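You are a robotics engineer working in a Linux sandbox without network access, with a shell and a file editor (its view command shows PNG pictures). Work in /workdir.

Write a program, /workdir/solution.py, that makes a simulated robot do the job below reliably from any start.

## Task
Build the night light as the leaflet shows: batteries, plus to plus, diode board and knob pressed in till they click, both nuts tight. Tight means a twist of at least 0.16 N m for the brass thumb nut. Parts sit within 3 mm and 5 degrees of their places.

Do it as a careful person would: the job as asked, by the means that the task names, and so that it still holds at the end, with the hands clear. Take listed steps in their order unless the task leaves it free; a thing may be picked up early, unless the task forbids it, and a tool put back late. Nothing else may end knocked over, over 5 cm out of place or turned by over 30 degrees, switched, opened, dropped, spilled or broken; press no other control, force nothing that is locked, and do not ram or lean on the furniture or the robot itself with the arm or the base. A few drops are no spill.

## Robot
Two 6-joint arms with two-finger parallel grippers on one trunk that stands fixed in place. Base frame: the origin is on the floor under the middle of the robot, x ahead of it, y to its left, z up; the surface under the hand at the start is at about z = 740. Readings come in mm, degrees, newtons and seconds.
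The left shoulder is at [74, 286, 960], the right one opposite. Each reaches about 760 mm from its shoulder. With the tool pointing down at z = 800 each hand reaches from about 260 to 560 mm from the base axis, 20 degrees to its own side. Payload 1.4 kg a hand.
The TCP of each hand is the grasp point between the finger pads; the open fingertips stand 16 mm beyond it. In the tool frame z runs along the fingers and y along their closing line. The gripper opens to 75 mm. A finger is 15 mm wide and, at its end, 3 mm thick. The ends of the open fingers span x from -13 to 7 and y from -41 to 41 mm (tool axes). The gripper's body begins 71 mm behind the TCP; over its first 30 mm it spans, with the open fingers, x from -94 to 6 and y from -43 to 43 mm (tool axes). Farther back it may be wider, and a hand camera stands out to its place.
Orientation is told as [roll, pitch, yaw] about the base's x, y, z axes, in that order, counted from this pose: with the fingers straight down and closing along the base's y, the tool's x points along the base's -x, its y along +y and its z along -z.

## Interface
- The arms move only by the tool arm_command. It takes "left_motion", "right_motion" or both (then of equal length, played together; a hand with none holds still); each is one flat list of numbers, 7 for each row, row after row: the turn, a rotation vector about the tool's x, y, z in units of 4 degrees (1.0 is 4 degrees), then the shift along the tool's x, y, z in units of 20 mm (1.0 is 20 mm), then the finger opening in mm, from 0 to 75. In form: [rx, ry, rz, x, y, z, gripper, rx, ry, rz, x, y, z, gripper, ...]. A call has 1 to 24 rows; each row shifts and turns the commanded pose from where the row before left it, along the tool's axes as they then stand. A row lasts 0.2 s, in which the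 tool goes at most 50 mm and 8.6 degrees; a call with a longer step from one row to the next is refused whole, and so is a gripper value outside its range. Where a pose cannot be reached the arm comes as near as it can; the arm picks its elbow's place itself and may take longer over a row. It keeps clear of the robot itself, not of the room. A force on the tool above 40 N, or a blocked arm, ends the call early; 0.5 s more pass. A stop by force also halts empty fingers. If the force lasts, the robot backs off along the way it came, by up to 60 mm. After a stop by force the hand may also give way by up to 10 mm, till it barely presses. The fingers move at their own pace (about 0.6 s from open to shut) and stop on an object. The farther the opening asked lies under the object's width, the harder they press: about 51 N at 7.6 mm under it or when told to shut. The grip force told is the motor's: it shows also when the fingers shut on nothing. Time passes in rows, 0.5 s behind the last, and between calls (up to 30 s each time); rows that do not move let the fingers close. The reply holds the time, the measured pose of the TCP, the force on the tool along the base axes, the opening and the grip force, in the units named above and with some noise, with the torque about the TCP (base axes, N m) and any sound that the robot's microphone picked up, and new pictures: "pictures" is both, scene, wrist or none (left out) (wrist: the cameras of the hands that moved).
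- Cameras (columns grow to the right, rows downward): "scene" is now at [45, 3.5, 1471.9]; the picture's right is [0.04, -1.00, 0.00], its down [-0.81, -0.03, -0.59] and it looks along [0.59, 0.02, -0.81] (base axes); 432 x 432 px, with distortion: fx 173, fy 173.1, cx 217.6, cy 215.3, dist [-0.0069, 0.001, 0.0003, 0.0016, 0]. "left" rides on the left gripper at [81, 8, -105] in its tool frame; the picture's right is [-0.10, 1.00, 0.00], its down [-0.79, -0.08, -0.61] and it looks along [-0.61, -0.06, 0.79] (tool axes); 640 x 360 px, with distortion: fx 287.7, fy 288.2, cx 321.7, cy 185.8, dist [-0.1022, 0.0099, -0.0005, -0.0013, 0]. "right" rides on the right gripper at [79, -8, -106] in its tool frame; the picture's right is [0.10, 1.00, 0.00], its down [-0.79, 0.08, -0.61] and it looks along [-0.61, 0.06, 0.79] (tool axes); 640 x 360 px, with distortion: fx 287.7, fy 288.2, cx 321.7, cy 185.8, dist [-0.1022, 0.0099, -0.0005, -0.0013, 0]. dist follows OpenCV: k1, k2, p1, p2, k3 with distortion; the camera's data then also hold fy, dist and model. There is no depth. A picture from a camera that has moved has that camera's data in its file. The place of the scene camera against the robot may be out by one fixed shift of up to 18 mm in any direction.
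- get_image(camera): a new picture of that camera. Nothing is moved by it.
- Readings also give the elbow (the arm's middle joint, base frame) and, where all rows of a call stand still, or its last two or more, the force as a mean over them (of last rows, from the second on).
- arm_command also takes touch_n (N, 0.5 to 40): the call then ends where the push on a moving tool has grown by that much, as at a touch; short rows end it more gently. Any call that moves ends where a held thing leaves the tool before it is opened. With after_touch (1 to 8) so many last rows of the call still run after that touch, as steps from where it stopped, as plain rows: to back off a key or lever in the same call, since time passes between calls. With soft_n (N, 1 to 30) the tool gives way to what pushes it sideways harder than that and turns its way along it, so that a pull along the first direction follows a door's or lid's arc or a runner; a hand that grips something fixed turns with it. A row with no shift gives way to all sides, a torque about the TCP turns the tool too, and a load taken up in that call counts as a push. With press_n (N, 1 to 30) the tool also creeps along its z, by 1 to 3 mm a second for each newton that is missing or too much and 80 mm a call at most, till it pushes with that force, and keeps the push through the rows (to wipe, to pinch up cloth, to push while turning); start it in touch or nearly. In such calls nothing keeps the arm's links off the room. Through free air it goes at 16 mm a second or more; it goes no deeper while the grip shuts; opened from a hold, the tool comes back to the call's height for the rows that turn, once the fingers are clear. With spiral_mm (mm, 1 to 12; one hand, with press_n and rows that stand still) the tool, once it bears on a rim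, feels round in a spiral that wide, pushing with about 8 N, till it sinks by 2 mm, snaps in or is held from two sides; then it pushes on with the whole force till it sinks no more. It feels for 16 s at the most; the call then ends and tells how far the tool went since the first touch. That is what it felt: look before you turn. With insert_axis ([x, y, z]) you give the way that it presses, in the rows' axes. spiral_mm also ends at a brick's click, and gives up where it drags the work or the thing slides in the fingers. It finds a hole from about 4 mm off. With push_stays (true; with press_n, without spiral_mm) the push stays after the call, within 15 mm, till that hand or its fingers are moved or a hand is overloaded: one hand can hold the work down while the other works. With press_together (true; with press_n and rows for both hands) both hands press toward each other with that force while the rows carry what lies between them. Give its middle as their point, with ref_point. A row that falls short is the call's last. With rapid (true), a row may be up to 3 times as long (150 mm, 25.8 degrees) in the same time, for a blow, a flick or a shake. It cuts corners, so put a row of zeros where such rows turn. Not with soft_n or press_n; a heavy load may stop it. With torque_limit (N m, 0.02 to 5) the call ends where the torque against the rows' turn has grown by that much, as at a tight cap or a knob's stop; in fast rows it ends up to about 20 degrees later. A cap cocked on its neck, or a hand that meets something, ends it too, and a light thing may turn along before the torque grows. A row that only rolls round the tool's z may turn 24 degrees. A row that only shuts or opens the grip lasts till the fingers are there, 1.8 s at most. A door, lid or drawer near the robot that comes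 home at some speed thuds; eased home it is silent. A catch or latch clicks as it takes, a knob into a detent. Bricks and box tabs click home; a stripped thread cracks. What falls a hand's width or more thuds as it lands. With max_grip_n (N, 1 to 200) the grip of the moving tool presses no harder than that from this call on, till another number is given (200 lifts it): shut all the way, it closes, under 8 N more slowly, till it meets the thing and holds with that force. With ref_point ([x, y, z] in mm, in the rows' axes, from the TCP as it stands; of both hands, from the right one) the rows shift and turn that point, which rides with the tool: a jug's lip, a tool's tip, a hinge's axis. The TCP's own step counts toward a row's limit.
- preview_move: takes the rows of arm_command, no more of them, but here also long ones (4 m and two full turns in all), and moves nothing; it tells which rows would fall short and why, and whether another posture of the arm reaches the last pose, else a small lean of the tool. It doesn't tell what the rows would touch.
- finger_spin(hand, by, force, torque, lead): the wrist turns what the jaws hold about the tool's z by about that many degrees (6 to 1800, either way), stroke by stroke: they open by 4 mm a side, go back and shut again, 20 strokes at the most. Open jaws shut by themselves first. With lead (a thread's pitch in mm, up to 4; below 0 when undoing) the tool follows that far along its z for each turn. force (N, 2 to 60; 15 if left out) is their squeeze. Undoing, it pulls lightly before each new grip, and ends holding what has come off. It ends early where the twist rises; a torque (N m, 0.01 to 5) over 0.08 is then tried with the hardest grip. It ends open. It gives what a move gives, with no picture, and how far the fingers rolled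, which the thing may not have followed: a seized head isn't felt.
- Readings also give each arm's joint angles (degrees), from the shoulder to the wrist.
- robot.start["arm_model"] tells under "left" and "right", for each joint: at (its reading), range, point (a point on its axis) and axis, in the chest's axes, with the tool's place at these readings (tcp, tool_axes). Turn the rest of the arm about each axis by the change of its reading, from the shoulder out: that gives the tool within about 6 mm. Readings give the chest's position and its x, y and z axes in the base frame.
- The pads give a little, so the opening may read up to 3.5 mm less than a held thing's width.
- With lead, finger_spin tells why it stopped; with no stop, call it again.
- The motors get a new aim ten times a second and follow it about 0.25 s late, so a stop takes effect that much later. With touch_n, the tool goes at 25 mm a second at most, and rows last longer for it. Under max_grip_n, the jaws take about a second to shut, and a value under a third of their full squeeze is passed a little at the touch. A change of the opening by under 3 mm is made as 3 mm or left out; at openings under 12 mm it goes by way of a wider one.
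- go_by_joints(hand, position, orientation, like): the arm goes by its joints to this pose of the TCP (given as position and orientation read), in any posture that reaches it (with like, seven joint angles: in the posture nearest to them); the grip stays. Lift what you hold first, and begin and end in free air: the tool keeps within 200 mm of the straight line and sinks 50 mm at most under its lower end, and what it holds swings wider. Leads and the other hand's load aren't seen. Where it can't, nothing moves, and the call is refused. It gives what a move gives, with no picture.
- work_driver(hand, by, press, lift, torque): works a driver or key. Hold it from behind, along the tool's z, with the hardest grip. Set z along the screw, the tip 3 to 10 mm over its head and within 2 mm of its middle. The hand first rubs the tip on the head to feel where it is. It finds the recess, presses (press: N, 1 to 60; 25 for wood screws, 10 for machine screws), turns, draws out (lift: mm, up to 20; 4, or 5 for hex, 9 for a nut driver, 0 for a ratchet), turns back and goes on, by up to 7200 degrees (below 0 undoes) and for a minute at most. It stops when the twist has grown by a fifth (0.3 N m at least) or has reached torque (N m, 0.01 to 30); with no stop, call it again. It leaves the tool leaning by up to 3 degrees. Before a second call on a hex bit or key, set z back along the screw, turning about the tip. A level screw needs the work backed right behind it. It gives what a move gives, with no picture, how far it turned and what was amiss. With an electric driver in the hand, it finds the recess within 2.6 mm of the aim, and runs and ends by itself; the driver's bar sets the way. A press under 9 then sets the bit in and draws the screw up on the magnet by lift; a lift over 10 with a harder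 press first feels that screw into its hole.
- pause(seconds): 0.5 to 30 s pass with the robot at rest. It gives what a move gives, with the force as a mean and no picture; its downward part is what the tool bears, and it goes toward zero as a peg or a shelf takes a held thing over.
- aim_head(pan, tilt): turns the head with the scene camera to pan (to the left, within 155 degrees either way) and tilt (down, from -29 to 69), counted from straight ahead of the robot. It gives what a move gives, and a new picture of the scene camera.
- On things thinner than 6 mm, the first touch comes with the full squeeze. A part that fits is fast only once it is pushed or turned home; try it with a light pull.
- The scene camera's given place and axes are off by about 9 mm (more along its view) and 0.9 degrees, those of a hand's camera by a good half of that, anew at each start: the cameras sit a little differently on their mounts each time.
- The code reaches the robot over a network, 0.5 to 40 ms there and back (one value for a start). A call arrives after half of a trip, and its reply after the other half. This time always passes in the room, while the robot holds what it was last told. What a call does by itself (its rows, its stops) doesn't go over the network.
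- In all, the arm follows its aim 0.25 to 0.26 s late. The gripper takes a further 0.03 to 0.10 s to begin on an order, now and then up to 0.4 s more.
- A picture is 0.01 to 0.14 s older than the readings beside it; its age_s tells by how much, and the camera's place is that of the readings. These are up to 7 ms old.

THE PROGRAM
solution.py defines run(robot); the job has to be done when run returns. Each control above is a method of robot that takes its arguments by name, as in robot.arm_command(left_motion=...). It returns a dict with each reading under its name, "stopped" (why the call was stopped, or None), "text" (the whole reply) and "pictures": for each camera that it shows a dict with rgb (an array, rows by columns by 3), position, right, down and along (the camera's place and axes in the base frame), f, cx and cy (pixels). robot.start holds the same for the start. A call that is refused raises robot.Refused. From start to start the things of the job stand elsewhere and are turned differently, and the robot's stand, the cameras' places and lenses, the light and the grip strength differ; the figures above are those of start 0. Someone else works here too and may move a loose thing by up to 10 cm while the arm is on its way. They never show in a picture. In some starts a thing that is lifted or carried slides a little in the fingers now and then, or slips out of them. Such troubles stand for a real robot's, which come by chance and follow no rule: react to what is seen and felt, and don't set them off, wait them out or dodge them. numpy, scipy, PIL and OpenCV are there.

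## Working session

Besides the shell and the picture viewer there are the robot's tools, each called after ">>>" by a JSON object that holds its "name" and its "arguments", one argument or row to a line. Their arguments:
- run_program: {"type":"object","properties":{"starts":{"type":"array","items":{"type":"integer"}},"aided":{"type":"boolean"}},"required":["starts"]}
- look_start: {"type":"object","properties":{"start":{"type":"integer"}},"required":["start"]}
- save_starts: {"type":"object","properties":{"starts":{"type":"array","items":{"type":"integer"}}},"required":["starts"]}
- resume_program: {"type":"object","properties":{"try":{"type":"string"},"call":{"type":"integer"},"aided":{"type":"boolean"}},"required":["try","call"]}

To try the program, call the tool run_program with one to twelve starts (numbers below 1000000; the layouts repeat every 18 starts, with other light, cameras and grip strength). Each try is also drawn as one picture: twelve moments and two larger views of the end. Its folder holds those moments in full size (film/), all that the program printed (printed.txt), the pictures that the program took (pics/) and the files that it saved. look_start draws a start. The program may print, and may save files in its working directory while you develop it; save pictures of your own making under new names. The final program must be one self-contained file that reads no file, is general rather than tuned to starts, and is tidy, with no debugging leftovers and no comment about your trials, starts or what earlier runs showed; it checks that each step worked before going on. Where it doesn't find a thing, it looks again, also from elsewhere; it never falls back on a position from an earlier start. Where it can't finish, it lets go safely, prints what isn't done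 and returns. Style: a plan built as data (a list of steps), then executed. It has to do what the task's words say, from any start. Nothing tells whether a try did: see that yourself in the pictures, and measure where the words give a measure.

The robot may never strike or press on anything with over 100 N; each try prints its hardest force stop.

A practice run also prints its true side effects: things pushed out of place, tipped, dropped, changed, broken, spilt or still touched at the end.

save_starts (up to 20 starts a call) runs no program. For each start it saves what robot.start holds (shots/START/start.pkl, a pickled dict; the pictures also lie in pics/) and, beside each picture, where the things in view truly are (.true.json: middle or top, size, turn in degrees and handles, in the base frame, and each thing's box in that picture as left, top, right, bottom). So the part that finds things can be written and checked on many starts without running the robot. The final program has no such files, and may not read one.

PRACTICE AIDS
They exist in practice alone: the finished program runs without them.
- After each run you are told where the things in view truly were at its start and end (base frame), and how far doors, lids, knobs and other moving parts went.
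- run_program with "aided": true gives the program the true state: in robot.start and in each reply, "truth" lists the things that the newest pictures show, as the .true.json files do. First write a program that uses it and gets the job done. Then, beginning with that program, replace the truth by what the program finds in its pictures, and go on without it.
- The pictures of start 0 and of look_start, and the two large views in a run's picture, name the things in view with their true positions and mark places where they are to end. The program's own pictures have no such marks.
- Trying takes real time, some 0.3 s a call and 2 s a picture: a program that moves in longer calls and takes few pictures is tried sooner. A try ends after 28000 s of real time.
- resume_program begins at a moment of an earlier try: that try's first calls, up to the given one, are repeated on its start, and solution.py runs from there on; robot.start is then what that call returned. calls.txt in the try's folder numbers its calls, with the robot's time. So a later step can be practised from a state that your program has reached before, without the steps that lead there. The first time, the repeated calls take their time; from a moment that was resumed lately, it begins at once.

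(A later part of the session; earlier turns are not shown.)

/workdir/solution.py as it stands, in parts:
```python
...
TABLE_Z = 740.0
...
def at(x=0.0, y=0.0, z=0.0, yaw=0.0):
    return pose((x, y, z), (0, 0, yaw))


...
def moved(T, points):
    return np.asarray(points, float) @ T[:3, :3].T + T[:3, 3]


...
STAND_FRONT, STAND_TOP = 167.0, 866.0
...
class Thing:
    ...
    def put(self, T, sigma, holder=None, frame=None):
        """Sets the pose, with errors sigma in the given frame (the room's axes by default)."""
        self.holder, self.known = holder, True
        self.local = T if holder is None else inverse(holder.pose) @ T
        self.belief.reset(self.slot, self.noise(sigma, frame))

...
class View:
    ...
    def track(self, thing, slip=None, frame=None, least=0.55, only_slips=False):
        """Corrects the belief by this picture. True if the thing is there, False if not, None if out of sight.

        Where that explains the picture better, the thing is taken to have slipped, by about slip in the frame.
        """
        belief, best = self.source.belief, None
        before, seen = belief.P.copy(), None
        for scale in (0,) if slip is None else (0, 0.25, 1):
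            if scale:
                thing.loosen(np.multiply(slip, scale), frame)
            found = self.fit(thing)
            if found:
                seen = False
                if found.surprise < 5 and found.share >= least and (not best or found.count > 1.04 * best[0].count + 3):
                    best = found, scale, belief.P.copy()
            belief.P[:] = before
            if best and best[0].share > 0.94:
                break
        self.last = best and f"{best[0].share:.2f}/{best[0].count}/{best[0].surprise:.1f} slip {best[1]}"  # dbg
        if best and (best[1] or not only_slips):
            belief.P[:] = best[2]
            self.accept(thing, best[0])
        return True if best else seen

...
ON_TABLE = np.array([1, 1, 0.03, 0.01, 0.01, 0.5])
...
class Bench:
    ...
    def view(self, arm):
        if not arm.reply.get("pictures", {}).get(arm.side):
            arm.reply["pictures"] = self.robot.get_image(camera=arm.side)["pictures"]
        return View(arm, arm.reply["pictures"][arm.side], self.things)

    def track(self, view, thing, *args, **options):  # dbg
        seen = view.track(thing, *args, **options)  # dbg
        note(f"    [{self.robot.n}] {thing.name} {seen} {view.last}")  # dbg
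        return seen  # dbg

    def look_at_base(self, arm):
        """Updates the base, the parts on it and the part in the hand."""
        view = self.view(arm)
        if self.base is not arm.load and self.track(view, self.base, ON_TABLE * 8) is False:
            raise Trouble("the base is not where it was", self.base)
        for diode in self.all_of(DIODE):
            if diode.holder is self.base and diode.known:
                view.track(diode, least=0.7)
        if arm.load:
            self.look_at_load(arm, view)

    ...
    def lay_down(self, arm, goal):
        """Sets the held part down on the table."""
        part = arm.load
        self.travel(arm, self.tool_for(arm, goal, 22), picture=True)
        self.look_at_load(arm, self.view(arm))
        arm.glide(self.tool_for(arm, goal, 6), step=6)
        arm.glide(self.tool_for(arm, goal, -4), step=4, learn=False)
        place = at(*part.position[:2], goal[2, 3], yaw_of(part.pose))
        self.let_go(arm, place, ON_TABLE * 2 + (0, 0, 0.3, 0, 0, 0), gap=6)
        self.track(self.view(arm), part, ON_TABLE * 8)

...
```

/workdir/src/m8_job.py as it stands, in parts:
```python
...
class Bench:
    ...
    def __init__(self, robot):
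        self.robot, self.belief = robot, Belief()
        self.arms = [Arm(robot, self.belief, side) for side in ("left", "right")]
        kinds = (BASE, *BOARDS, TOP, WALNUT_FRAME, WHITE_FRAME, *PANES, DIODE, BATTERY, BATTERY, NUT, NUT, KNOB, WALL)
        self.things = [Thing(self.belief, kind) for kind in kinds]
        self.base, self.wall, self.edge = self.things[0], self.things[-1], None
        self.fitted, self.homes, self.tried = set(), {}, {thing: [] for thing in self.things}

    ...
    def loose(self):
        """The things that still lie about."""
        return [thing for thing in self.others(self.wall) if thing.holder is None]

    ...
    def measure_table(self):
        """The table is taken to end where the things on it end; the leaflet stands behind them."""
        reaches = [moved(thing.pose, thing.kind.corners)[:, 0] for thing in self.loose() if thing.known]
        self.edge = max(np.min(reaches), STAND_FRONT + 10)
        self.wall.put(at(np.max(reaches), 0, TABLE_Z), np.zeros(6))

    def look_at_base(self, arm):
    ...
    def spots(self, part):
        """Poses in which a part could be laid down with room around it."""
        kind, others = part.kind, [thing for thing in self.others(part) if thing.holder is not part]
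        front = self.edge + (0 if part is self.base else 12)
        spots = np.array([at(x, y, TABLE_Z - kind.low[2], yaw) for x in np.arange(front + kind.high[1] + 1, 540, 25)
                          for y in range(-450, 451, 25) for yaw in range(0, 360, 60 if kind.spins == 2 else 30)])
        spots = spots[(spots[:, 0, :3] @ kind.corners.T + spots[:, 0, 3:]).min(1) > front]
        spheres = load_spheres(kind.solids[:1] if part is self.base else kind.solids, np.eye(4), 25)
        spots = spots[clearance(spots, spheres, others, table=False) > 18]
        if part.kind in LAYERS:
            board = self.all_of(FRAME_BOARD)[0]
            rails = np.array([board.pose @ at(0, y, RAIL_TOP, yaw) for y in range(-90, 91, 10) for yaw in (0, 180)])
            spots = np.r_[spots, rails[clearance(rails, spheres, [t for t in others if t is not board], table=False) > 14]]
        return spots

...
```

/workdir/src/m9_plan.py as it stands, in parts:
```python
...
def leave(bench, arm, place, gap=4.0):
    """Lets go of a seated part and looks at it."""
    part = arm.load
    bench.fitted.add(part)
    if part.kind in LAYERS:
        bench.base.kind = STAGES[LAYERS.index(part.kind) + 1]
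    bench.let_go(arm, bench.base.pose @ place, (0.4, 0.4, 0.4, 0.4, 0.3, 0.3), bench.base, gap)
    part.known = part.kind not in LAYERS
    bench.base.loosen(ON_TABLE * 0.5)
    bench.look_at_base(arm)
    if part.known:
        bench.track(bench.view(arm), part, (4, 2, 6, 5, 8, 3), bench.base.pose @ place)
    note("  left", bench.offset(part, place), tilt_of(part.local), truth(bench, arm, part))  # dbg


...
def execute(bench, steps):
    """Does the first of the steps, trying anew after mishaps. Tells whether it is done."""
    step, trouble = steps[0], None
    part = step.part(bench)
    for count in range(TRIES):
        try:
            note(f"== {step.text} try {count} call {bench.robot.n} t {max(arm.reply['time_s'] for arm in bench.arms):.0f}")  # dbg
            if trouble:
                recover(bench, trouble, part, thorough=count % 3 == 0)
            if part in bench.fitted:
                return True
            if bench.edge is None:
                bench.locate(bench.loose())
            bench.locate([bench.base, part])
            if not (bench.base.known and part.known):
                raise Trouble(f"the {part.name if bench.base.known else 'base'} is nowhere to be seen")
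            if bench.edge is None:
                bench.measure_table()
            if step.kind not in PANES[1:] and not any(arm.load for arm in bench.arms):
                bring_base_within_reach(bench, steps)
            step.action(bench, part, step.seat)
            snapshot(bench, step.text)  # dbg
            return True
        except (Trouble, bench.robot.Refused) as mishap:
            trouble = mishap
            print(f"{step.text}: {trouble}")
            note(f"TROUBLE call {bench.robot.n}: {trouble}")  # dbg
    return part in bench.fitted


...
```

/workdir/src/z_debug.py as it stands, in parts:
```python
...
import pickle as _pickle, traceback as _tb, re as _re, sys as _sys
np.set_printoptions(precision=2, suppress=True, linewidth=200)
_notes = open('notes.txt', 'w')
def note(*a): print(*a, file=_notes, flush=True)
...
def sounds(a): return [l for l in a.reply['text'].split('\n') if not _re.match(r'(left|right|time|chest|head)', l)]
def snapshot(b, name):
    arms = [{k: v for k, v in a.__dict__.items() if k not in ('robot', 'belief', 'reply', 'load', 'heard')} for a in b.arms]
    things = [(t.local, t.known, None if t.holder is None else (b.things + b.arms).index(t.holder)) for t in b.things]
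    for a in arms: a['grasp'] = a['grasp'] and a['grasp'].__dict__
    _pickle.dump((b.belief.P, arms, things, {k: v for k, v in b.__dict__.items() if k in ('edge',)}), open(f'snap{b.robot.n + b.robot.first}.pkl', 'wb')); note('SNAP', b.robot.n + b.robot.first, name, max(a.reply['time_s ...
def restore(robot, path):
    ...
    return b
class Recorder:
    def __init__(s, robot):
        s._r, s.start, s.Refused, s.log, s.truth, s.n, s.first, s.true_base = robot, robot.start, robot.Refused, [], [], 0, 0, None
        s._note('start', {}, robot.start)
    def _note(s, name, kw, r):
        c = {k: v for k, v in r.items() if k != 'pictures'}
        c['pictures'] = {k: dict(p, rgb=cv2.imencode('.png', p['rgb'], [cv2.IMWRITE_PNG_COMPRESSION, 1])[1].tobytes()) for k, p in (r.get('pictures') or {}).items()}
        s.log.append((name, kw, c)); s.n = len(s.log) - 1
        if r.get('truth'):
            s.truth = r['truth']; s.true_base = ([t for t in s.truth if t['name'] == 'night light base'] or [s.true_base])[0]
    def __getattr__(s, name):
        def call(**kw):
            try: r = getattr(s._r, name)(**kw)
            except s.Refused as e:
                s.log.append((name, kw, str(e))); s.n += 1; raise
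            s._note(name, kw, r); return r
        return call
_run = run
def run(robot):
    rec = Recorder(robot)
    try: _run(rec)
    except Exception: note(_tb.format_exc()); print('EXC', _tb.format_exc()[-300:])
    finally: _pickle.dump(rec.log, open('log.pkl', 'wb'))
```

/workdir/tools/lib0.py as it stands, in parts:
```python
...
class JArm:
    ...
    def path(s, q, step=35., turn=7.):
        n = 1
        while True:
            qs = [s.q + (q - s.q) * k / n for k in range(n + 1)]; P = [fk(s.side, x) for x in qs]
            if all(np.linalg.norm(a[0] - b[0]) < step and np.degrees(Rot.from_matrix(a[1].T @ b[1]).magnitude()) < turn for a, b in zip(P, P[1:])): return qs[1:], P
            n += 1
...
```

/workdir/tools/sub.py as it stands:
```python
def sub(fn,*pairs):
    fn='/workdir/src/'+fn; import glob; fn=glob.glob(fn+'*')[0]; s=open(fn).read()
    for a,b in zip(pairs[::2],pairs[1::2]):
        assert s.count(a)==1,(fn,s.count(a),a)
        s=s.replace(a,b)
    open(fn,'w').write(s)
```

```bash
cd /workdir; cat > /tmp/p.py <<'E'
import sys,re; sys.path.insert(0,'tools')
from sub import sub
sub('m8','''    def track(self, view, thing, *args, **options):  # dbg
        seen = view.track(thing, *args, **options)  # dbg
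        note(f"    [{self.robot.n}] {thing.name} {seen} {view.last}")  # dbg
        return seen  # dbg

''','',
'self.track(self.view(arm), part, ON_TABLE * 8)','self.view(arm).track(part, ON_TABLE * 8)',
'''        reaches = [moved(thing.pose, thing.kind.corners)[:, 0] for thing in self.loose() if thing.known]
        self.edge = max(np.min(reaches), STAND_FRONT + 10)
        self.wall.put(at(np.max(reaches), 0, TABLE_Z), np.zeros(6))
''','''        corners = np.concatenate([moved(thing.pose, thing.kind.corners) for thing in self.loose() if thing.known])[:, :2]
        self.table = np.maximum(corners.min(0), (STAND_FRONT + 10, -np.inf)), corners.max(0)
        self.wall.put(at(self.table[1][0], 0, TABLE_Z), np.zeros(6))
''',
'self.base, self.wall, self.edge = ','self.base, self.wall, self.table = ',
'''        front = self.edge + (0 if part is self.base else 12)
        spots = np.array([at(x, y, TABLE_Z - kind.low[2], yaw) for x in np.arange(front + kind.high[1] + 1, 540, 25)
                          for y in range(-450, 451, 25) for yaw in range(0, 360, 60 if kind.spins == 2 else 30)])
        spots = spots[(spots[:, 0, :3] @ kind.corners.T + spots[:, 0, 3:]).min(1) > front]
''','''        low, high = self.table[0] + (0 if part is self.base else 12), self.table[1]
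        spots = np.array([at(x, y, TABLE_Z - kind.low[2], yaw) for x in np.arange(low[0] + kind.high[1] + 1, 540, 25)
                          for y in range(-450, 451, 25) for yaw in range(0, 360, 60 if kind.spins == 2 else 30)])
        corners = kind.corners @ spots[:, :2, :3].transpose(0, 2, 1) + spots[:, None, :2, 3]
        spots = spots[((corners > low) & (corners < high)).all((1, 2))]
''')
import glob
f=glob.glob('src/m8*')[0]; s=open(f).read(); s=s.replace('self.track(view, ','view.track('); open(f,'w').write(s)
f=glob.glob('src/m9*')[0]; s=open(f).read(); s=s.replace('bench.track(bench.view(arm), ','bench.view(arm).track(').replace('bench.edge','bench.table'); open(f,'w').write(s)
sub('m4','''        self.last = best and f"{best[0].share:.2f}/{best[0].count}/{best[0].surprise:.1f} slip {best[1]}"  # dbg
''','''        note(f"    [{CALLS[0]}] {thing.name} {bool(best) or seen}", best and f"{best[0].share:.2f}/{best[0].count}/{best[0].surprise:.1f} slip {best[1]}", "" if best or not found else f"{found.share:.2f}/{found.count}/{found.surprise:.1f}")  # dbg
''')
sub('z_','''_notes = open(''','''CALLS = [0]
_notes = open(''',"s.n = len(s.log) - 1\n","s.n = CALLS[0] = len(s.log) - 1\n",
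"if k in ('edge',)})","if k in ('table',)})")
E
python3 /tmp/p.py; sed -i 's/^np.set_printoptions/CALLS=[0]\ndef note(*a): pass\nnp.set_printoptions/' tools/core.py
python3 - <<'E'
s=open('/workdir/src/z_debug.py').read()
a=s.index('def snapshot'); b=s.index('class Recorder')
s=s[:a]+'''def snapshot(b, name): pass
'''+s[b:]
s=s.replace("_run = run\n","import time as _time\n_run = run\n").replace("    finally: _pickle","    finally: note('cpu', _time.process_time()); _pickle")
open('/workdir/src/z_debug.py','w').write(s)
E
sed -i '/snapshot(bench/d' src/m9_plan.py
cat > tools/build.sh <<'E'
#!/bin/bash
# build.sh dev|final
cd /workdir
if [ "$1" = final ]; then cat src/m[1-9]*.py | grep -v '# dbg$' > solution.py; else cat src/m[1-9]*.py src/z_debug.py > solution.py; fi
python3 -m py_compile solution.py && wc -l solution.py
E
chmod +x tools/build.sh; tools/build.sh dev; python3 -m pyflakes solution.py 2>&1 | head
```

```text
2240 solution.py
python3.13: No module named pyflakes
```

>>> {"name": "run_program", "arguments": {
  "starts": [89,20,22,27],
  "aided": true
}}

```text
start 89: the program ran to its end; ended at 1823 s after 676 calls; force stops 0; side effects: none; picture: runs/029_start89/film.png
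truly, at the start (base frame, mm): night light base middle [366.0, -11.0, 769.0], turned 167.0 degrees; walnut frame middle [306.0, 451.0, 755.0], turned -86.0 degrees; white acrylic frame middle [503.0, 332.0, 761.0], turned -97.0 degrees; slotted top plate middle [414.0, 343.0, 761.0], turned -97.0 degrees; orange acrylic pane middle [432.0, -261.0, 775.0], turned -87.0 degrees; green acrylic pane middle [514.0, -385.0, 793.0], turned -87.0 degrees; blue acrylic pane middle [507.0, -257.0, 810.0], turned -87.0 degrees; diode board middle [329.0, -362.0, 751.0], turned 81.0 degrees; dimmer knob middle [336.0, -151.0, 747.0], turned -100.0 degrees; blue battery middle [399.0, -223.0, 753.0], turned 101.0 degrees; blue battery middle [269.0, -157.0, 747.0], turned -148.0 degrees; brass thumb nut middle [233.0, -311.0, 747.0], turned 168.0 degrees; brass thumb nut middle [244.0, -435.0, 747.0], turned 56.0 degrees; pane parts board middle [416.0, -328.0, 750.0], turned -87.0 degrees; frame parts board middle [414.0, 343.0, 748.0], turned -97.0 degrees
truly, at the end (base frame, mm): night light base middle [394.0, -49.0, 769.0], turned 150.0 degrees; walnut frame middle [395.0, -49.0, 763.0], turned 150.0 degrees; white acrylic frame middle [394.0, -49.0, 773.0], turned -30.0 degrees; slotted top plate middle [394.0, -48.0, 783.0], turned 150.0 degrees; orange acrylic pane middle [432.0, -261.0, 775.0], turned -87.0 degrees; green acrylic pane middle [514.0, -385.0, 793.0], turned -87.0 degrees; blue acrylic pane middle [507.0, -257.0, 810.0], turned -87.0 degrees; diode board middle [360.0, -29.0, 763.0], turned 150.0 degrees; dimmer knob middle [336.0, -151.0, 747.0], turned -100.0 degrees; brass thumb nut middle [304.0, 3.0, 795.0], turned -58.0 degrees; brass thumb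 nut middle [482.0, -89.0, 800.0], turned 11.0 degrees; frame parts board middle [414.0, 343.0, 748.0], turned -97.0 degrees; pane parts board middle [416.0, -328.0, 750.0], turned -87.0 degrees
second nut: the nut is not on its post
second nut: the nut is nowhere to be seen
second nut: the nut is nowhere to be seen
second nut: the nut is nowhere to be seen
second nut: the nut is nowhere to be seen
second nut: the nut is nowhere to be seen
second nut: the nut is nowhere to be seen
Not done: second nut; knob; orange pane; green pane; blue pane

start 20: the program ran to its end; ended at 464 s after 126 calls; force stops 0; side effects: none; picture: runs/029_start20/film.png
truly, at the start (base frame, mm): night light base middle [347.0, 91.0, 769.0], turned -137.0 degrees; walnut frame middle [213.0, 494.0, 755.0], turned -83.0 degrees; white acrylic frame middle [435.0, 442.0, 758.0], turned -72.0 degrees; slotted top plate middle [327.0, 400.0, 761.0], turned -89.0 degrees; orange acrylic pane middle [373.0, -179.0, 775.0], turned -90.0 degrees; green acrylic pane middle [448.0, -307.0, 793.0], turned -90.0 degrees; blue acrylic pane middle [448.0, -179.0, 810.0], turned -90.0 degrees; diode board middle [217.0, -297.0, 750.0], turned -7.0 degrees; dimmer knob middle [218.0, -151.0, 751.0], turned -57.0 degrees; blue battery middle [244.0, -203.0, 753.0], turned 160.0 degrees; blue battery middle [273.0, -70.0, 747.0], turned 2.0 degrees; brass thumb nut middle [514.0, -279.0, 747.0], turned 73.0 degrees; brass thumb nut middle [331.0, -281.0, 753.0], turned -62.0 degrees; pane parts board middle [353.0, -245.0, 750.0], turned -90.0 degrees; frame parts board middle [327.0, 400.0, 748.0], turned -89.0 degrees; night light leaflet middle [659.0, 34.0, 873.0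], turned -92.0 degrees
truly, at the end (base frame, mm): night light base middle [325.0, 24.0, 769.0], turned 150.0 degrees; walnut frame middle [213.0, 494.0, 755.0], turned -83.0 degrees; white acrylic frame middle [435.0, 442.0, 758.0], turned -72.0 degrees; slotted top plate middle [327.0, 400.0, 761.0], turned -89.0 degrees; orange acrylic pane middle [373.0, -179.0, 775.0], turned -90.0 degrees; green acrylic pane middle [448.0, -307.0, 793.0], turned -90.0 degrees; blue acrylic pane middle [448.0, -179.0, 810.0], turned -90.0 degrees; diode board middle [217.0, -297.0, 750.0], turned -7.0 degrees; dimmer knob middle [218.0, -151.0, 751.0], turned -57.0 degrees; blue battery middle [244.0, -203.0, 753.0], turned 160.0 degrees; blue battery middle [273.0, -70.0, 747.0], turned 2.0 degrees; brass thumb nut middle [514.0, -279.0, 747.0], turned 73.0 degrees; brass thumb nut middle [331.0, -281.0, 753.0], turned -62.0 degrees; frame parts board middle [327.0, 400.0, 748.0], turned -89.0 degrees; pane parts board middle [353.0, -245.0, 750.0], turned -90.0 degrees
first battery, plus to plus: the right arm has stopped short: out of reach
first battery, plus to plus: the battery is not where it was
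first battery, plus to plus: the left arm has stopped short: out of reach
first battery, plus to plus: the battery is not where it was
first battery, plus to plus: the right arm has stopped short: out of reach
first battery, plus to plus: the battery is not where it was
first battery, plus to plus: the left arm has stopped short: out of reach
Not done: first battery, plus to plus; second battery, plus to plus; diode board; walnut frame; white frame; top plate; first nut; second nut; knob; orange pane; green pane; blue pane

start 22: the program ran to its end; ended at 1862 s after 644 calls; force stops 0; side effects: none; picture: runs/029_start22/film.png
truly, at the start (base frame, mm): night light base middle [412.0, 142.0, 769.0], turned 155.0 degrees; walnut frame middle [326.0, 485.0, 760.0], turned -93.0 degrees; white acrylic frame middle [550.0, 528.0, 755.0], turned -85.0 degrees; slotted top plate middle [433.0, 468.0, 761.0], turned -93.0 degrees; orange acrylic pane middle [458.0, -134.0, 775.0], turned -84.0 degrees; green acrylic pane middle [547.0, -253.0, 793.0], turned -84.0 degrees; blue acrylic pane middle [533.0, -126.0, 810.0], turned -84.0 degrees; diode board middle [353.0, -315.0, 751.0], turned 92.0 degrees; dimmer knob middle [331.0, -175.0, 753.0], turned -175.0 degrees; blue battery middle [419.0, -190.0, 753.0], turned 91.0 degrees; blue battery middle [337.0, -123.0, 753.0], turned -84.0 degrees; brass thumb nut middle [357.0, -225.0, 753.0], turned -142.0 degrees; brass thumb nut middle [414.0, -263.0, 753.0], turned -62.0 degrees; pane parts board middle [446.0, -202.0, 750.0], turned -84.0 degrees; frame parts board middle [433.0, 468.0, 748.0], turned -93.0 degrees
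truly, at the end (base frame, mm): night light base middle [399.0, 76.0, 769.0], turned -120.0 degrees; walnut frame middle [400.0, 76.0, 763.0], turned -120.0 degrees; white acrylic frame middle [643.0, 501.0, 745.0], turned -75.0 degrees; slotted top plate middle [433.0, 468.0, 761.0], turned -93.0 degrees; orange acrylic pane middle [458.0, -134.0, 775.0], turned -84.0 degrees; green acrylic pane middle [547.0, -253.0, 793.0], turned -84.0 degrees; blue acrylic pane middle [533.0, -126.0, 810.0], turned -84.0 degrees; diode board middle [379.0, 41.0, 763.0], turned 60.0 degrees; dimmer knob middle [331.0, -175.0, 753.0], turned -175.0 degrees; blue battery middle [420.0, 135.0, 769.0], turned -120.0 degrees; blue battery middle [440.0, 124.0, 770.0], turned -119.0 degrees; brass thumb nut middle [357.0, -225.0, 753.0], turned -142.0 degrees; brass thumb nut middle [414.0, -263.0, 753.0], turned -62.0 degrees; frame parts board middle [433.0, 468.0, 748.0], turned -93.0 degrees; pane parts board middle [446.0, -202.0, 750.0], turned -84.0 degrees
white frame: the white frame is not where it was
white frame: the white frame is nowhere to be seen
white frame: the white frame is nowhere to be seen
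white frame: the white frame is nowhere to be seen
white frame: the white frame is nowhere to be seen
white frame: the white frame is nowhere to be seen
white frame: the white frame is nowhere to be seen
Not done: white frame; top plate; first nut; second nut; knob; orange pane; green pane; blue pane

start 27: the program ran to its end; ended at 934 s after 403 calls; force stops 0; side effects: none; picture: runs/029_start27/film.png
truly, at the start (base frame, mm): night light base middle [392.0, 24.0, 769.0], turned -111.0 degrees; walnut frame middle [383.0, 331.0, 761.0], turned -89.0 degrees; white acrylic frame middle [585.0, 403.0, 756.0], turned 81.0 degrees; slotted top plate middle [473.0, 333.0, 761.0], turned -89.0 degrees; orange acrylic pane middle [473.0, -229.0, 775.0], turned -90.0 degrees; green acrylic pane middle [548.0, -357.0, 793.0], turned -90.0 degrees; blue acrylic pane middle [548.0, -229.0, 810.0], turned -90.0 degrees; diode board middle [342.0, -410.0, 751.0], turned -25.0 degrees; dimmer knob middle [426.0, -150.0, 750.0], turned 168.0 degrees; blue battery middle [340.0, -188.0, 753.0], turned -173.0 degrees; blue battery middle [361.0, -259.0, 753.0], turned 47.0 degrees; brass thumb nut middle [290.0, -311.0, 747.0], turned 103.0 degrees; pane parts board middle [453.0, -295.0, 750.0], turned -90.0 degrees; frame parts board middle [473.0, 333.0, 748.0], turned -89.0 degrees; night light leaflet middle [731.0, -55.0, 873.0], turned -81.0 degrees
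truly, at the end (base frame, mm): night light base middle [393.0, 25.0, 769.0], turned -110.0 degrees; walnut frame middle [393.0, 24.0, 763.0], turned 70.0 degrees; white acrylic frame middle [393.0, 25.0, 773.0], turned -110.0 degrees; slotted top plate middle [393.0, 24.0, 783.0], turned -110.0 degrees; orange acrylic pane middle [471.0, -229.0, 775.0], turned -90.0 degrees; green acrylic pane middle [546.0, -357.0, 793.0], turned -90.0 degrees; blue acrylic pane middle [546.0, -229.0, 810.0], turned -90.0 degrees; dimmer knob middle [426.0, -150.0, 750.0], turned 166.0 degrees; brass thumb nut middle [357.0, -73.0, 795.0], turned 176.0 degrees; brass thumb nut middle [613.0, -347.0, 747.0], turned -133.0 degrees; frame parts board middle [473.0, 333.0, 748.0], turned -89.0 degrees; pane parts board middle [451.0, -295.0, 750.0], turned -90.0 degrees
second nut: the nut is not where it was
second nut: the nut is not where it was
second nut: the nut is not where it was
second nut: the nut is not where it was
second nut: the nut is not where it was
second nut: the nut is not where it was
second nut: the nut is not where it was
Not done: second nut; knob; orange pane; green pane; blue pane
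```

```bash
cd /workdir; grep -v "^      try" runs/029_start89/notes.txt | cut -c1-200 | sed -n '1,400p' | grep -v "station [a-z]" | awk 'NR<=130'
```

```text
== first battery, plus to plus try 0 call 0 t 0
    [5] fingers True 0.98/108/1.6 slip 0 
    [6] fingers True 1.00/110/1.8 slip 0 
    [15] fingers True 0.96/106/1.5 slip 0 
    [16] fingers True 0.77/85/1.4 slip 0 
  found base True [365.08 -11.03 743.     0.01   0.01 167.48] [2118.  222.]
  found pane board True [ 416.76 -326.87  739.99   -0.01    0.    -86.49] [1503.   84.]
  found frame board True [414.19 341.8  740.01   0.     0.01 -96.58] [1041.  359.]
  found top plate True [413.61 341.97 756.11   0.22  -0.21 -96.66] [2887.  106.]
  found walnut frame True [306.99 449.85 749.38 -11.6   -9.44  93.63] [1710.  468.]
  found white frame True [503.   332.45 756.08  -0.37  -0.21  83.3 ] [1668.  220.]
  found orange pane True [ 433.12 -260.62  745.47    0.04   -0.27  -86.68] [215.  10.]
  found green pane True [ 514.78 -384.5   746.33    0.07    0.05  -86.67] [310.  32.]
  found blue pane True [ 507.61 -256.4   746.33   -0.12   -0.06  -86.78] [465.   7.]
  found diode board True [ 329.03 -361.81  745.77   -0.     -0.03   80.79] [783.  19.]
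  found battery True [ 268.98 -157.17  746.9    -0.41   -0.12 -147.25] [396.  56.]
  found battery True [ 398.76 -222.68  753.05    0.84   -0.71  101.13] [373. 142.]
  found nut True [ 233.03 -311.21  740.05   -1.3     0.27   -0.11] [296.   5.]
  found nut True [ 244.57 -436.5   740.02   -1.01   -0.31    0.02] [222.   5.]
  found knob True [ 335.73 -151.16  740.03    0.01    0.01   -0.  ] [444.   0.]
  station 245 [392.45 -50.   743.     0.     0.   150.  ] [38.92 34.92]
  base: right cost 0.0 final True gap 8.0 tool [ -1.5    0.    25.05   0.    -0.   180.  ] goal [392.45 -50.   743.     0.     0.   150.  ]
    [24] base True 0.94/370/1.7 slip 0 
    [25] base True 0.99/295/1.1 slip 0 
    steer 0 miss 0.13 [ 0.    0.    0.   -0.03 -0.01  0.  ]
    grasp err [ 1.92 -1.38 -0.95  0.46  0.35 -0.14]
    [31] base True 0.99/163/0.9 slip 0 
    in hand [-0.46  0.06  0.81  0.02 -0.25  0.03] 57.7 [-0.8, 1.2, -8.4]
    [32] base True 0.98/161/0.7 slip 0 
    [37] base True 0.98/292/1.2 slip 0 
  battery: right cost 2.0 final True gap 8.0 tool [-11.65  -0.    13.75  15.69  -0.   179.32] goal [442.03 -88.7  768.28   0.    -0.   150.21]
    [38] battery True 0.84/62/1.4 slip 0 
    [39] battery True 0.86/64/0.9 slip 0 
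    steer 1 miss 1.31 [ 0.    0.    0.   -0.17  0.33  0.  ]
    grasp err [-1.48  0.6  -0.58  0.01  0.02  0.01]
    [44] battery True 0.66/33/1.0 slip 0 
    in hand [ 1.26  0.03  0.43 -0.02  0.67 -0.2 ] 13.2 [-0.3, 0.3, -1.8]
    [45] base True 0.97/214/0.8 slip 0 
    [45] battery True 0.96/47/3.4 slip 0 
    [47] base True 0.97/209/1.1 slip 0 
    [47] battery True 0.88/44/3.5 slip 0 
    steer 7 miss 0.34 [ 0.    0.89  0.    0.   -0.1   0.01]
    [56] base True 0.97/208/1.1 slip 0 
    [56] battery True 0.96/47/3.4 slip 0 
    steer 0 miss 0.34 [ 0.    0.84  0.   -0.05  0.08  0.  ]
    hover [-1.07 -2.17 16.54] 6.240764597203565
    sunk [0.81 1.28 7.16] -3.1364291692277675 [-2.0, -1.7, 1.8]
    landed 0 [0.81 1.28 7.16] -3.1364291692277675 TRUE [-59.84  11.64  35.  ] yaw 0.0 tilt 3 base [395.0, -49.0, 769.0] 150.0
    press 4 [-2.5, -1.0, 3.0] [452.73 -95.79 786.99] []
    press 8 [-3.4, -0.9, 7.1] [452.95 -95.95 781.24] ['heard: snap']
    [64] base True 0.95/209/0.3 slip 0 
    [64] battery True 0.91/59/2.0 slip 0 
  left [-0.08  0.23  0.11] 0.01744352647021341 TRUE [-62.07  11.51  26.  ] yaw 0.0 tilt 3 base [395.0, -49.0, 769.0] 150.0
== second battery, plus to plus try 0 call 64 t 151
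  station 249 [394.38 -48.09 743.17   0.01   0.   150.19] [26.5 26.5]
  battery: right cost 15.5 final True gap 3.2 tool [ 17.17  -0.    14.18  31.26  -0.   177.27] goal [453.89 -68.94 768.37   0.01   0.   150.19]
    [65] battery True 0.93/68/1.7 slip 0 
    [66] battery True 0.92/54/1.6 slip 0 
    steer 0 miss 0.72 [ 0.    0.    0.    0.14 -0.1   0.  ]
    grasp err [-0.83 -2.    0.06  0.57  0.05  0.1 ]
    [70] battery True 1.00/18/2.5 slip 0 
    in hand [ 0.53  0.06 -0.37 -0.11  0.21  0.06] 12.9 [-0.2, 1.4, -2.4]
    [71] base True 0.97/220/0.9 slip 0 
    [71] battery True 1.00/18/2.7 slip 0 
    [73] base True 0.95/210/2.1 slip 0 
    [73] battery True 1.00/18/2.5 slip 0 
    steer 2 miss 0.20 [0.   0.73 0.   0.02 0.05 0.02]
    [76] base True 0.96/214/1.7 slip 0 
    [76] battery True 1.00/18/2.6 slip 0 
    steer 1 miss 0.33 [ 0.    0.68  0.    0.03 -0.09 -0.05]
    [78] base True 0.97/215/0.8 slip 0 
    [78] battery True 1.00/18/2.7 slip 0 
    steer 0 miss 0.22 [ 0.    0.66  0.    0.02 -0.06 -0.06]
    hover [-1.06 -1.91 15.47] 5.166832343271835
    sunk [0.34 1.12 6.88] -3.4208644218775817 [-3.2, -1.3, 2.2]
    landed 0 [0.34 1.12 6.88] -3.4208644218775817 TRUE [-61.6  -11.31  33.  ] yaw 0.0 tilt 7 base [395.0, -49.0, 769.0] 150.0
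    press 4 [-0.7, -0.3, 3.7] [438.72 -61.91 788.13] []
    press 8 [-1.1, -1.3, 8.5] [438.24 -61.97 781.91] ['heard: snap']
    [86] base True 0.94/212/0.5 slip 0 
    [86] battery True 0.82/46/1.8 slip 0 
  left [-0.11  0.23  0.21] 0.050526767983211984 TRUE [-61.6  -11.31  26.  ] yaw 0.0 tilt 5 base [395.0, -49.0, 769.0] 150.0
== diode board try 0 call 86 t 188
  station 249 [394.74 -48.21 743.16   0.     0.   150.1 ] [10.57 10.57]
  diode board: right cost 0.0 final True gap 8.0 tool [ 1.5  0.  18.8  0.   0.   0. ] goal [360.06 -28.27 757.71   0.     0.   150.1 ]
    [87] diode board True 1.00/156/1.6 slip 0 
    [88] diode board True 1.00/156/1.2 slip 0 
    steer 1 miss 1.74 [ 0.    0.    0.    0.39 -0.03  0.  ]
    grasp err [ 0.15 -0.34 -0.9  -0.01  0.04 -0.02]
    [95] diode board True 0.88/104/1.1 slip 0 
    in hand [ 0.36  0.07  0.87 -0.01 -0.25  0.02] 41.4 [0.3, 0.4, -3.0]
    [97] base True 0.99/147/0.9 slip 0 
    [97] diode board True 0.94/111/1.3 slip 0 
    [99] base True 0.93/170/0.8 slip 0 
    [99] diode board True 1.00/118/1.4 slip 0 
    steer 2 miss 0.19 [ 0.    0.8   0.    0.01 -0.02 -0.16]
    [102] base True 0.93/178/1.9 slip 0 
    [102] diode board True 1.00/118/1.4 slip 0 
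    steer 1 miss 0.35 [ 0.    0.75  0.    0.07 -0.01  0.03]
    [104] base True 0.87/171/2.4 slip 0 
    [104] diode board True 1.00/118/1.4 slip 0 
    steer 2 miss 0.38 [ 0.    0.76  0.    0.08 -0.05 -0.01]
    hover [-0.71 -2.78 13.71] 5.208521779444208
    sunk [-0.11  0.45  6.56] -1.9420817187021164 [-0.5, 0.4, 1.0]
    rubbed [0.39 1.69 0.7 ] -7.795625171910093 [-0.9, -1.0, 4.5]
    landed 0 [0.39 1.69 0.7 ] -7.795625171910093 TRUE [40.31  0.18 21.  ] yaw 0.0 tilt 1 base [395.0, -49.0, 769.0] 150.0
    press 4 [-0.8, -1.2, 5.9] [357.92 -28.11 778.17] []
    press 8 [-1.1, 0.6, 7.7] [357.73 -28.01 777.67] []
    press 12 [-0.4, -0.3, 11.9] [357.45 -28.2  776.88] []
    press 17 [-1.0, -2.4, 18.6] [357.12 -28.57 775.29] ['heard: snap']
    [117] base True 0.94/202/0.5 slip 0 
    [117] diode board True 1.00/156/1.3 slip 0 
    [117] diode board True 1.00/156/1.0 slip 0 
  left [-0.11  0.01  0.09] 0.3374467275196105 TRUE [40.31  0.18 20.  ] yaw 0.0 tilt 0 base [395.0, -49.0, 769.0] 150.0
== walnut frame try 0 call 117 t 241
  station 249 [394.42 -48.66 743.18   0.01  -0.   150.27] [10.22 10.22]
  walnut frame: left cost 1.4 final True gap 8.0 tool [-53.5   0.   18.3   0.    0.    0. ] goal [394.42 -48.66 757.73   0.     0.01 -29.73]
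    [120] walnut frame True 0.77/200/1.7 slip 0 
    [121] walnut frame True 0.78/235/0.9 slip 0.25 
    steer 0 miss 0.21 [0.   0.   0.   0.01 0.07 0.  ]
    grasp err [ 1.5   0.85  0.12 -0.11  0.23  0.43]
    [125] walnut frame True 0.86/205/1.1 slip 0 
    in hand [-1.42  0.17 -0.32  0.72  0.03 -0.04] 56.8 [0.9, -0.4, -3.4]
    [127] base True 0.97/104/1.1 slip 0 
    [127] diode board True 0.98/124/3.0 slip 0 
    [127] walnut frame True 0.72/170/0.5 slip 0 
    [130] base True 0.96/93/1.2 slip 0 
    [130] diode board True 0.95/126/3.1 slip 0 
    [130] walnut frame True 0.60/140/1.0 slip 0 
    steer 4 miss 0.17 [ 0.    0.18  0.    0.03 -0.02 -0.03]
    [135] base True 0.97/98/1.1 slip 0 
```

View /workdir/runs/029_start89/film.png

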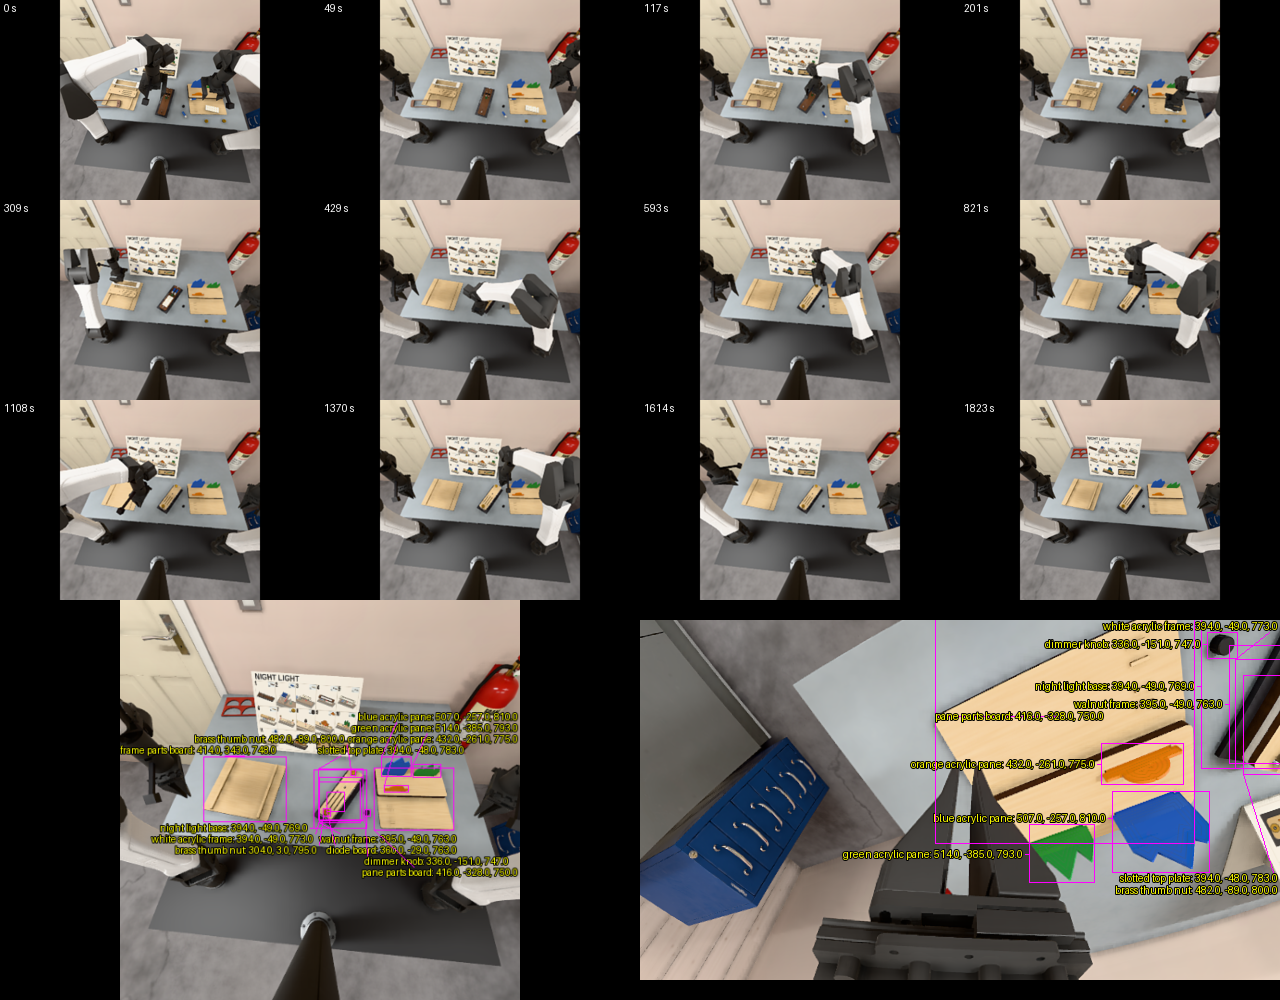

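```bash
cd /workdir; cat > tools/n.sh <<'E'
#!/bin/bash
# n.sh run_start [from-pattern] [lines] : compact notes
f=$(ls -d /workdir/runs/$1*)/notes.txt
grep -v "^      try\|  station [a-z]" $f | sed 's/  */ /g; s/\[ /[/g; s/ \]/]/g' | awk -v p="${2:-.}" '$0~p{on=1} on' | head -${3:-60} | cut -c1-${4:-190}
E
cat > tools/sm.sh <<'E'
#!/bin/bash
# sm.sh run : one line per step
for d in /workdir/runs/$1*; do echo "## $d"; python3 - $d/notes.txt <<'P'
import sys,re
cur=None
def out():
    if cur: print(cur['h'],'|',' '.join(cur['m']),'| lands',cur['l'],'strokes' if cur['s'] else '',cur['s'] or '','F' if cur['f'] else '',cur['f'] or '',cur['t'])
for l in open(sys.argv[1]):
    if l.startswith('=='): out(); m=re.match(r'== (\w+ ?\w*).* try (\d+) call (\d+) t (\d+)',l); cur=dict(h=f'{m[1]}#{m[2]} c{m[3]} t{m[4]}',m=[],l=0,s=0,f=0,t='')
    elif m:=re.match(r'  ([\w ]+): (left|right) cost ([\d.]+) final (\w)',l): cur['m'].append(('B:' if m[1]=='base' else '')+m[2][0]+str(round(float(m[3])))+('' if m[4]=='T' else '>'))
    elif 'landed' in l: cur['l']+=1
    elif 'stroke' in l: cur['s']+=1
    elif re.match(r'    \[\d+\] .* False',l): cur['f']+=1
    elif l.startswith('TROUBLE') or l.startswith('Traceback') or 'Error' in l: cur['t']+=l.strip()[:110]
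    elif l.startswith('cpu'): cur['t']+=' '+l[:8]
out()
P
done
E
chmod +x tools/*.sh; tools/sm.sh 029 | grep -v "#[3-6]"; tools/n.sh 029_start89 "== first nut" 200 | grep -v "base True\|steer\|diode" | head -64
```

```text
## /workdir/runs/029_start20
first battery#0 c0 t0 | B:l0 r2 | lands 0     TROUBLE call 42: the right arm has stopped short: out of reach
first battery#1 c42 t138 | r4 | lands 0   F 1 TROUBLE call 46: the battery is not where it was
first battery#2 c46 t151 | l4 | lands 0     TROUBLE call 59: the left arm has stopped short: out of reach
## /workdir/runs/029_start22
first battery#0 c0 t0 | B:l0 l2 | lands 1     
second battery#0 c72 t168 | r7 | lands 1     
diode board#0 c118 t238 | r0 | lands 5     
walnut frame#0 c263 t414 | l1 | lands 1     
white frame#0 c297 t478 | l16> | lands 0   F 1 TROUBLE call 298: the white frame is not where it was
white frame#1 c298 t491 |  | lands 0     TROUBLE call 342: the white frame is nowhere to be seen
white frame#2 c342 t648 |  | lands 0     TROUBLE call 386: the white frame is nowhere to be seen
## /workdir/runs/029_start27
first battery#0 c0 t0 | r3 | lands 1     
second battery#0 c54 t135 | r9> l2 | lands 1     
diode board#0 c101 t217 | r0 | lands 1     
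walnut frame#0 c140 t278 | l1 | lands 1     
white frame#0 c171 t338 | l16> l1 | lands 1     
top plate#0 c217 t421 | l1 | lands 1     
first nut#0 c248 t470 | r0 | lands 1 strokes 11   
second nut#0 c329 t624 | r10> | lands 0     TROUBLE call 332: the nut is not where it was
second nut#1 c332 t640 | r13> | lands 0     TROUBLE call 339: the nut is not where it was
second nut#2 c339 t668 | r17> | lands 0     TROUBLE call 345: the nut is not where it was
## /workdir/runs/029_start89
first battery#0 c0 t0 | B:r0 r2 | lands 1     
second battery#0 c64 t151 | r16 | lands 1     
diode board#0 c86 t188 | r0 | lands 1     
walnut frame#0 c117 t241 | l1 | lands 1     
white frame#0 c145 t298 | l1 | lands 1     
top plate#0 c179 t352 | l1 | lands 1     
first nut#0 c205 t397 | r0 | lands 1 strokes 11   
second nut#0 c289 t542 | r8 | lands 1     TROUBLE call 323: the nut is not on its post
second nut#1 c323 t595 |  | lands 0     TROUBLE call 370: the nut is nowhere to be seen
second nut#2 c370 t744 |  | lands 0     TROUBLE call 415: the nut is nowhere to be seen
== first nut try 0 call 205 t 397
 station 249 [394.57 -49.07 743.36 0.03 -0.02 149.93] [4.6 4.6]
 nut: right cost 0.5 final True gap 8.0 tool [1.5 0. 20.3 0. 0. 0.] goal [304.58 3.04 787.96 0.03 -0.02 149.93]
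 [207] nut True 0.96/71/0.3 slip 0 
 [208] nut True 0.96/72/0.8 slip 0 
 grasp err [1.23 0.43 -0.26 0.14 0.01 -0.08]
 [212] nut True 1.00/38/0.4 slip 0 
 in hand [-1.29 0.11 0.29 -0.07 -0.01 -0.] 22.4 [-0.3, -1.2, -2.0]
 [214] nut True 0.92/36/0.3 slip 0 
 [216] nut True 0.97/37/0.3 slip 0 
 [220] nut True 1.00/38/0.2 slip 0 
 [224] nut True 0.92/36/0.4 slip 0 
 hover [0.15 -3.21 14.95] 7.495798367736938
 sunk [0.12 0.49 6.23] -1.2243846221639387 [-3.6, -3.6, 2.9]
 landed 0 [0.12 0.49 6.23] -1.2243846221639387 TRUE [104.44 -0.9 58.] yaw 178.0 tilt 1 base [395.0, -49.0, 770.0] 150.0
 pull 0.5823327596394847 220.0 TRUE [103.94 -0.03 57.] yaw -41.0 tilt 0 base [395.0, -49.0, 770.0] 150.0
 stroke 218 h 6.5 False [1.48 0.06 23.68] [0.5, 1.3, -0.2] [0.09, -0.21, 0.05] 22.7 51.9 []
 stroke 218 h 5.9 False [0.65 0.59 23.02] [1.6, 1.2, 0.1] [0.12, -0.17, 0.04] 22.4 52.1 []
 stroke 218 h 5.3 False [0.48 0.42 22.74] [0.5, 1.4, -0.2] [0.18, -0.12, 0.04] 22.4 52.0 []
 stroke 218 h 4.7 False [1.7 -0.17 22.71] [1.7, 1.5, -0.2] [0.15, -0.12, 0.04] 22.7 52.2 []
 stroke 218 h 4.1 False [1.78 0.33 21.96] [0.6, 0.7, 1.1] [0.21, -0.18, 0.05] 22.4 51.9 []
 stroke 218 h 3.5 False [0.22 0.89 21.6] [0.6, 0.8, 0.7] [0.22, -0.2, 0.04] 22.4 52.2 []
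 stroke 219 h 2.9 False [0.61 0.82 19.59] [1.7, 2.6, 0.2] [0.05, -0.16, 0.07] 22.7 51.7 []
 stroke 218 h 2.3 False [1.9 0.51 19.57] [0.6, 2.8, 0.3] [0.22, -0.2, 0.05] 22.4 51.5 []
 stroke 217 h 1.7 False [-0.06 0.61 18.66] [-1.1, 1.0, 1.2] [0.22, -0.19, 0.03] 22.4 51.7 []
 stroke 82 h 1.1 True [2.11 1.6 18.05] [-1.7, 0.4, 0.3] [0.09, -0.39, -0.27] 22.7 52.4 ['stopped in row 6 (right hand): the torque grew by the amount asked; the commanded pose is now the mea
 stroke 7 h 0.8 True [-0.92 0.04 19.64] [1.3, 1.5, 3.0] [0.22, -0.04, -0.28] 22.4 51.9 ['stopped in row 3 (right hand): the torque grew by the amount asked; the commanded pose is now the mea
 left TRUE [103.94 -0.03 52.] yaw 152.0 tilt 0 base [394.0, -49.0, 769.0] 150.0
== second nut try 0 call 289 t 542
 station 249 [394.12 -47.14 743.33 0.05 -0.01 150.43] [11.71 11.71]
 nut: right cost 8.3 final True gap 8.0 tool [1.06 -1.06 20.3 -0. -0. -45.] goal [484.6 -98.48 787.81 0.05 -0.01 150.43]
 [292] nut True 1.00/74/0.6 slip 0 
 [293] nut True 1.00/75/1.2 slip 0 
 grasp err [-1.47 -0.15 0.32 -0.01 -0.09 -0.02]
 [297] nut True 1.00/43/0.4 slip 0 
 in hand [1.79 0.04 -0.56 -0.03 0.25 0.] 22.4 [-1.0, 0.5, -1.0]
 [299] nut True 1.00/43/0.4 slip 0 
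 [301] nut True 1.00/43/0.6 slip 0 
 [310] nut True 1.00/43/0.5 slip 0 
 [314] nut True 1.00/43/0.4 slip 0 
 hover [-3.8 -5.3 28.75] 21.30445918111991
 sunk [4. 5.07 7.9] 0.452377035579957 [-2.4, -1.2, 0.3]
 landed 0 [4. 5.07 7.9] 0.452377035579957 TRUE [-100.98 2.9 61.] yaw -39.0 tilt 3 base [394.0, -49.0, 769.0] 150.0
 pull 0.5547700629642804 90.0 TRUE [-101.08 -2.93 60.] yaw -128.0 tilt 1 base [394.0, -49.0, 769.0] 150.0
TROUBLE call 323: the nut is not on its post
== second nut try 1 call 323 t 595
 found nut False [484.4 -98.45 794.37 0.04 0. 150.39] [0. 0.]
 [332] fingers True 0.99/109/2.1 slip 0 
 [333] fingers True 1.00/110/2.2 slip 0 
 [342] fingers True 0.97/107/4.1 slip 0 
 [343] fingers True 0.85/93/1.7 slip 0 
 found nut False [484.4 -98.45 794.37 0.04 0. 150.39] [0. 0.]
 [352] fingers True 1.00/110/2.2 slip 0 
 [353] fingers True 1.00/110/1.7 slip 0 
 [362] fingers True 0.92/101/3.6 slip 0 
 [363] fingers True 0.83/91/1.8 slip 0 
 found nut False [484.4 -98.45 794.37 0.04 0. 150.39] [0. 0.]
TROUBLE call 370: the nut is nowhere to be seen
== second nut try 2 call 370 t 744
 found nut False [484.4 -98.45 794.37 0.04 0. 150.39] [0. 0.]
 [377] fingers True 1.00/110/1.5 slip 0 
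 [378] fingers True 0.98/108/2.0 slip 0 
 [387] fingers True 0.97/107/3.9 slip 0 
 [388] fingers True 0.81/89/1.4 slip 0 
```

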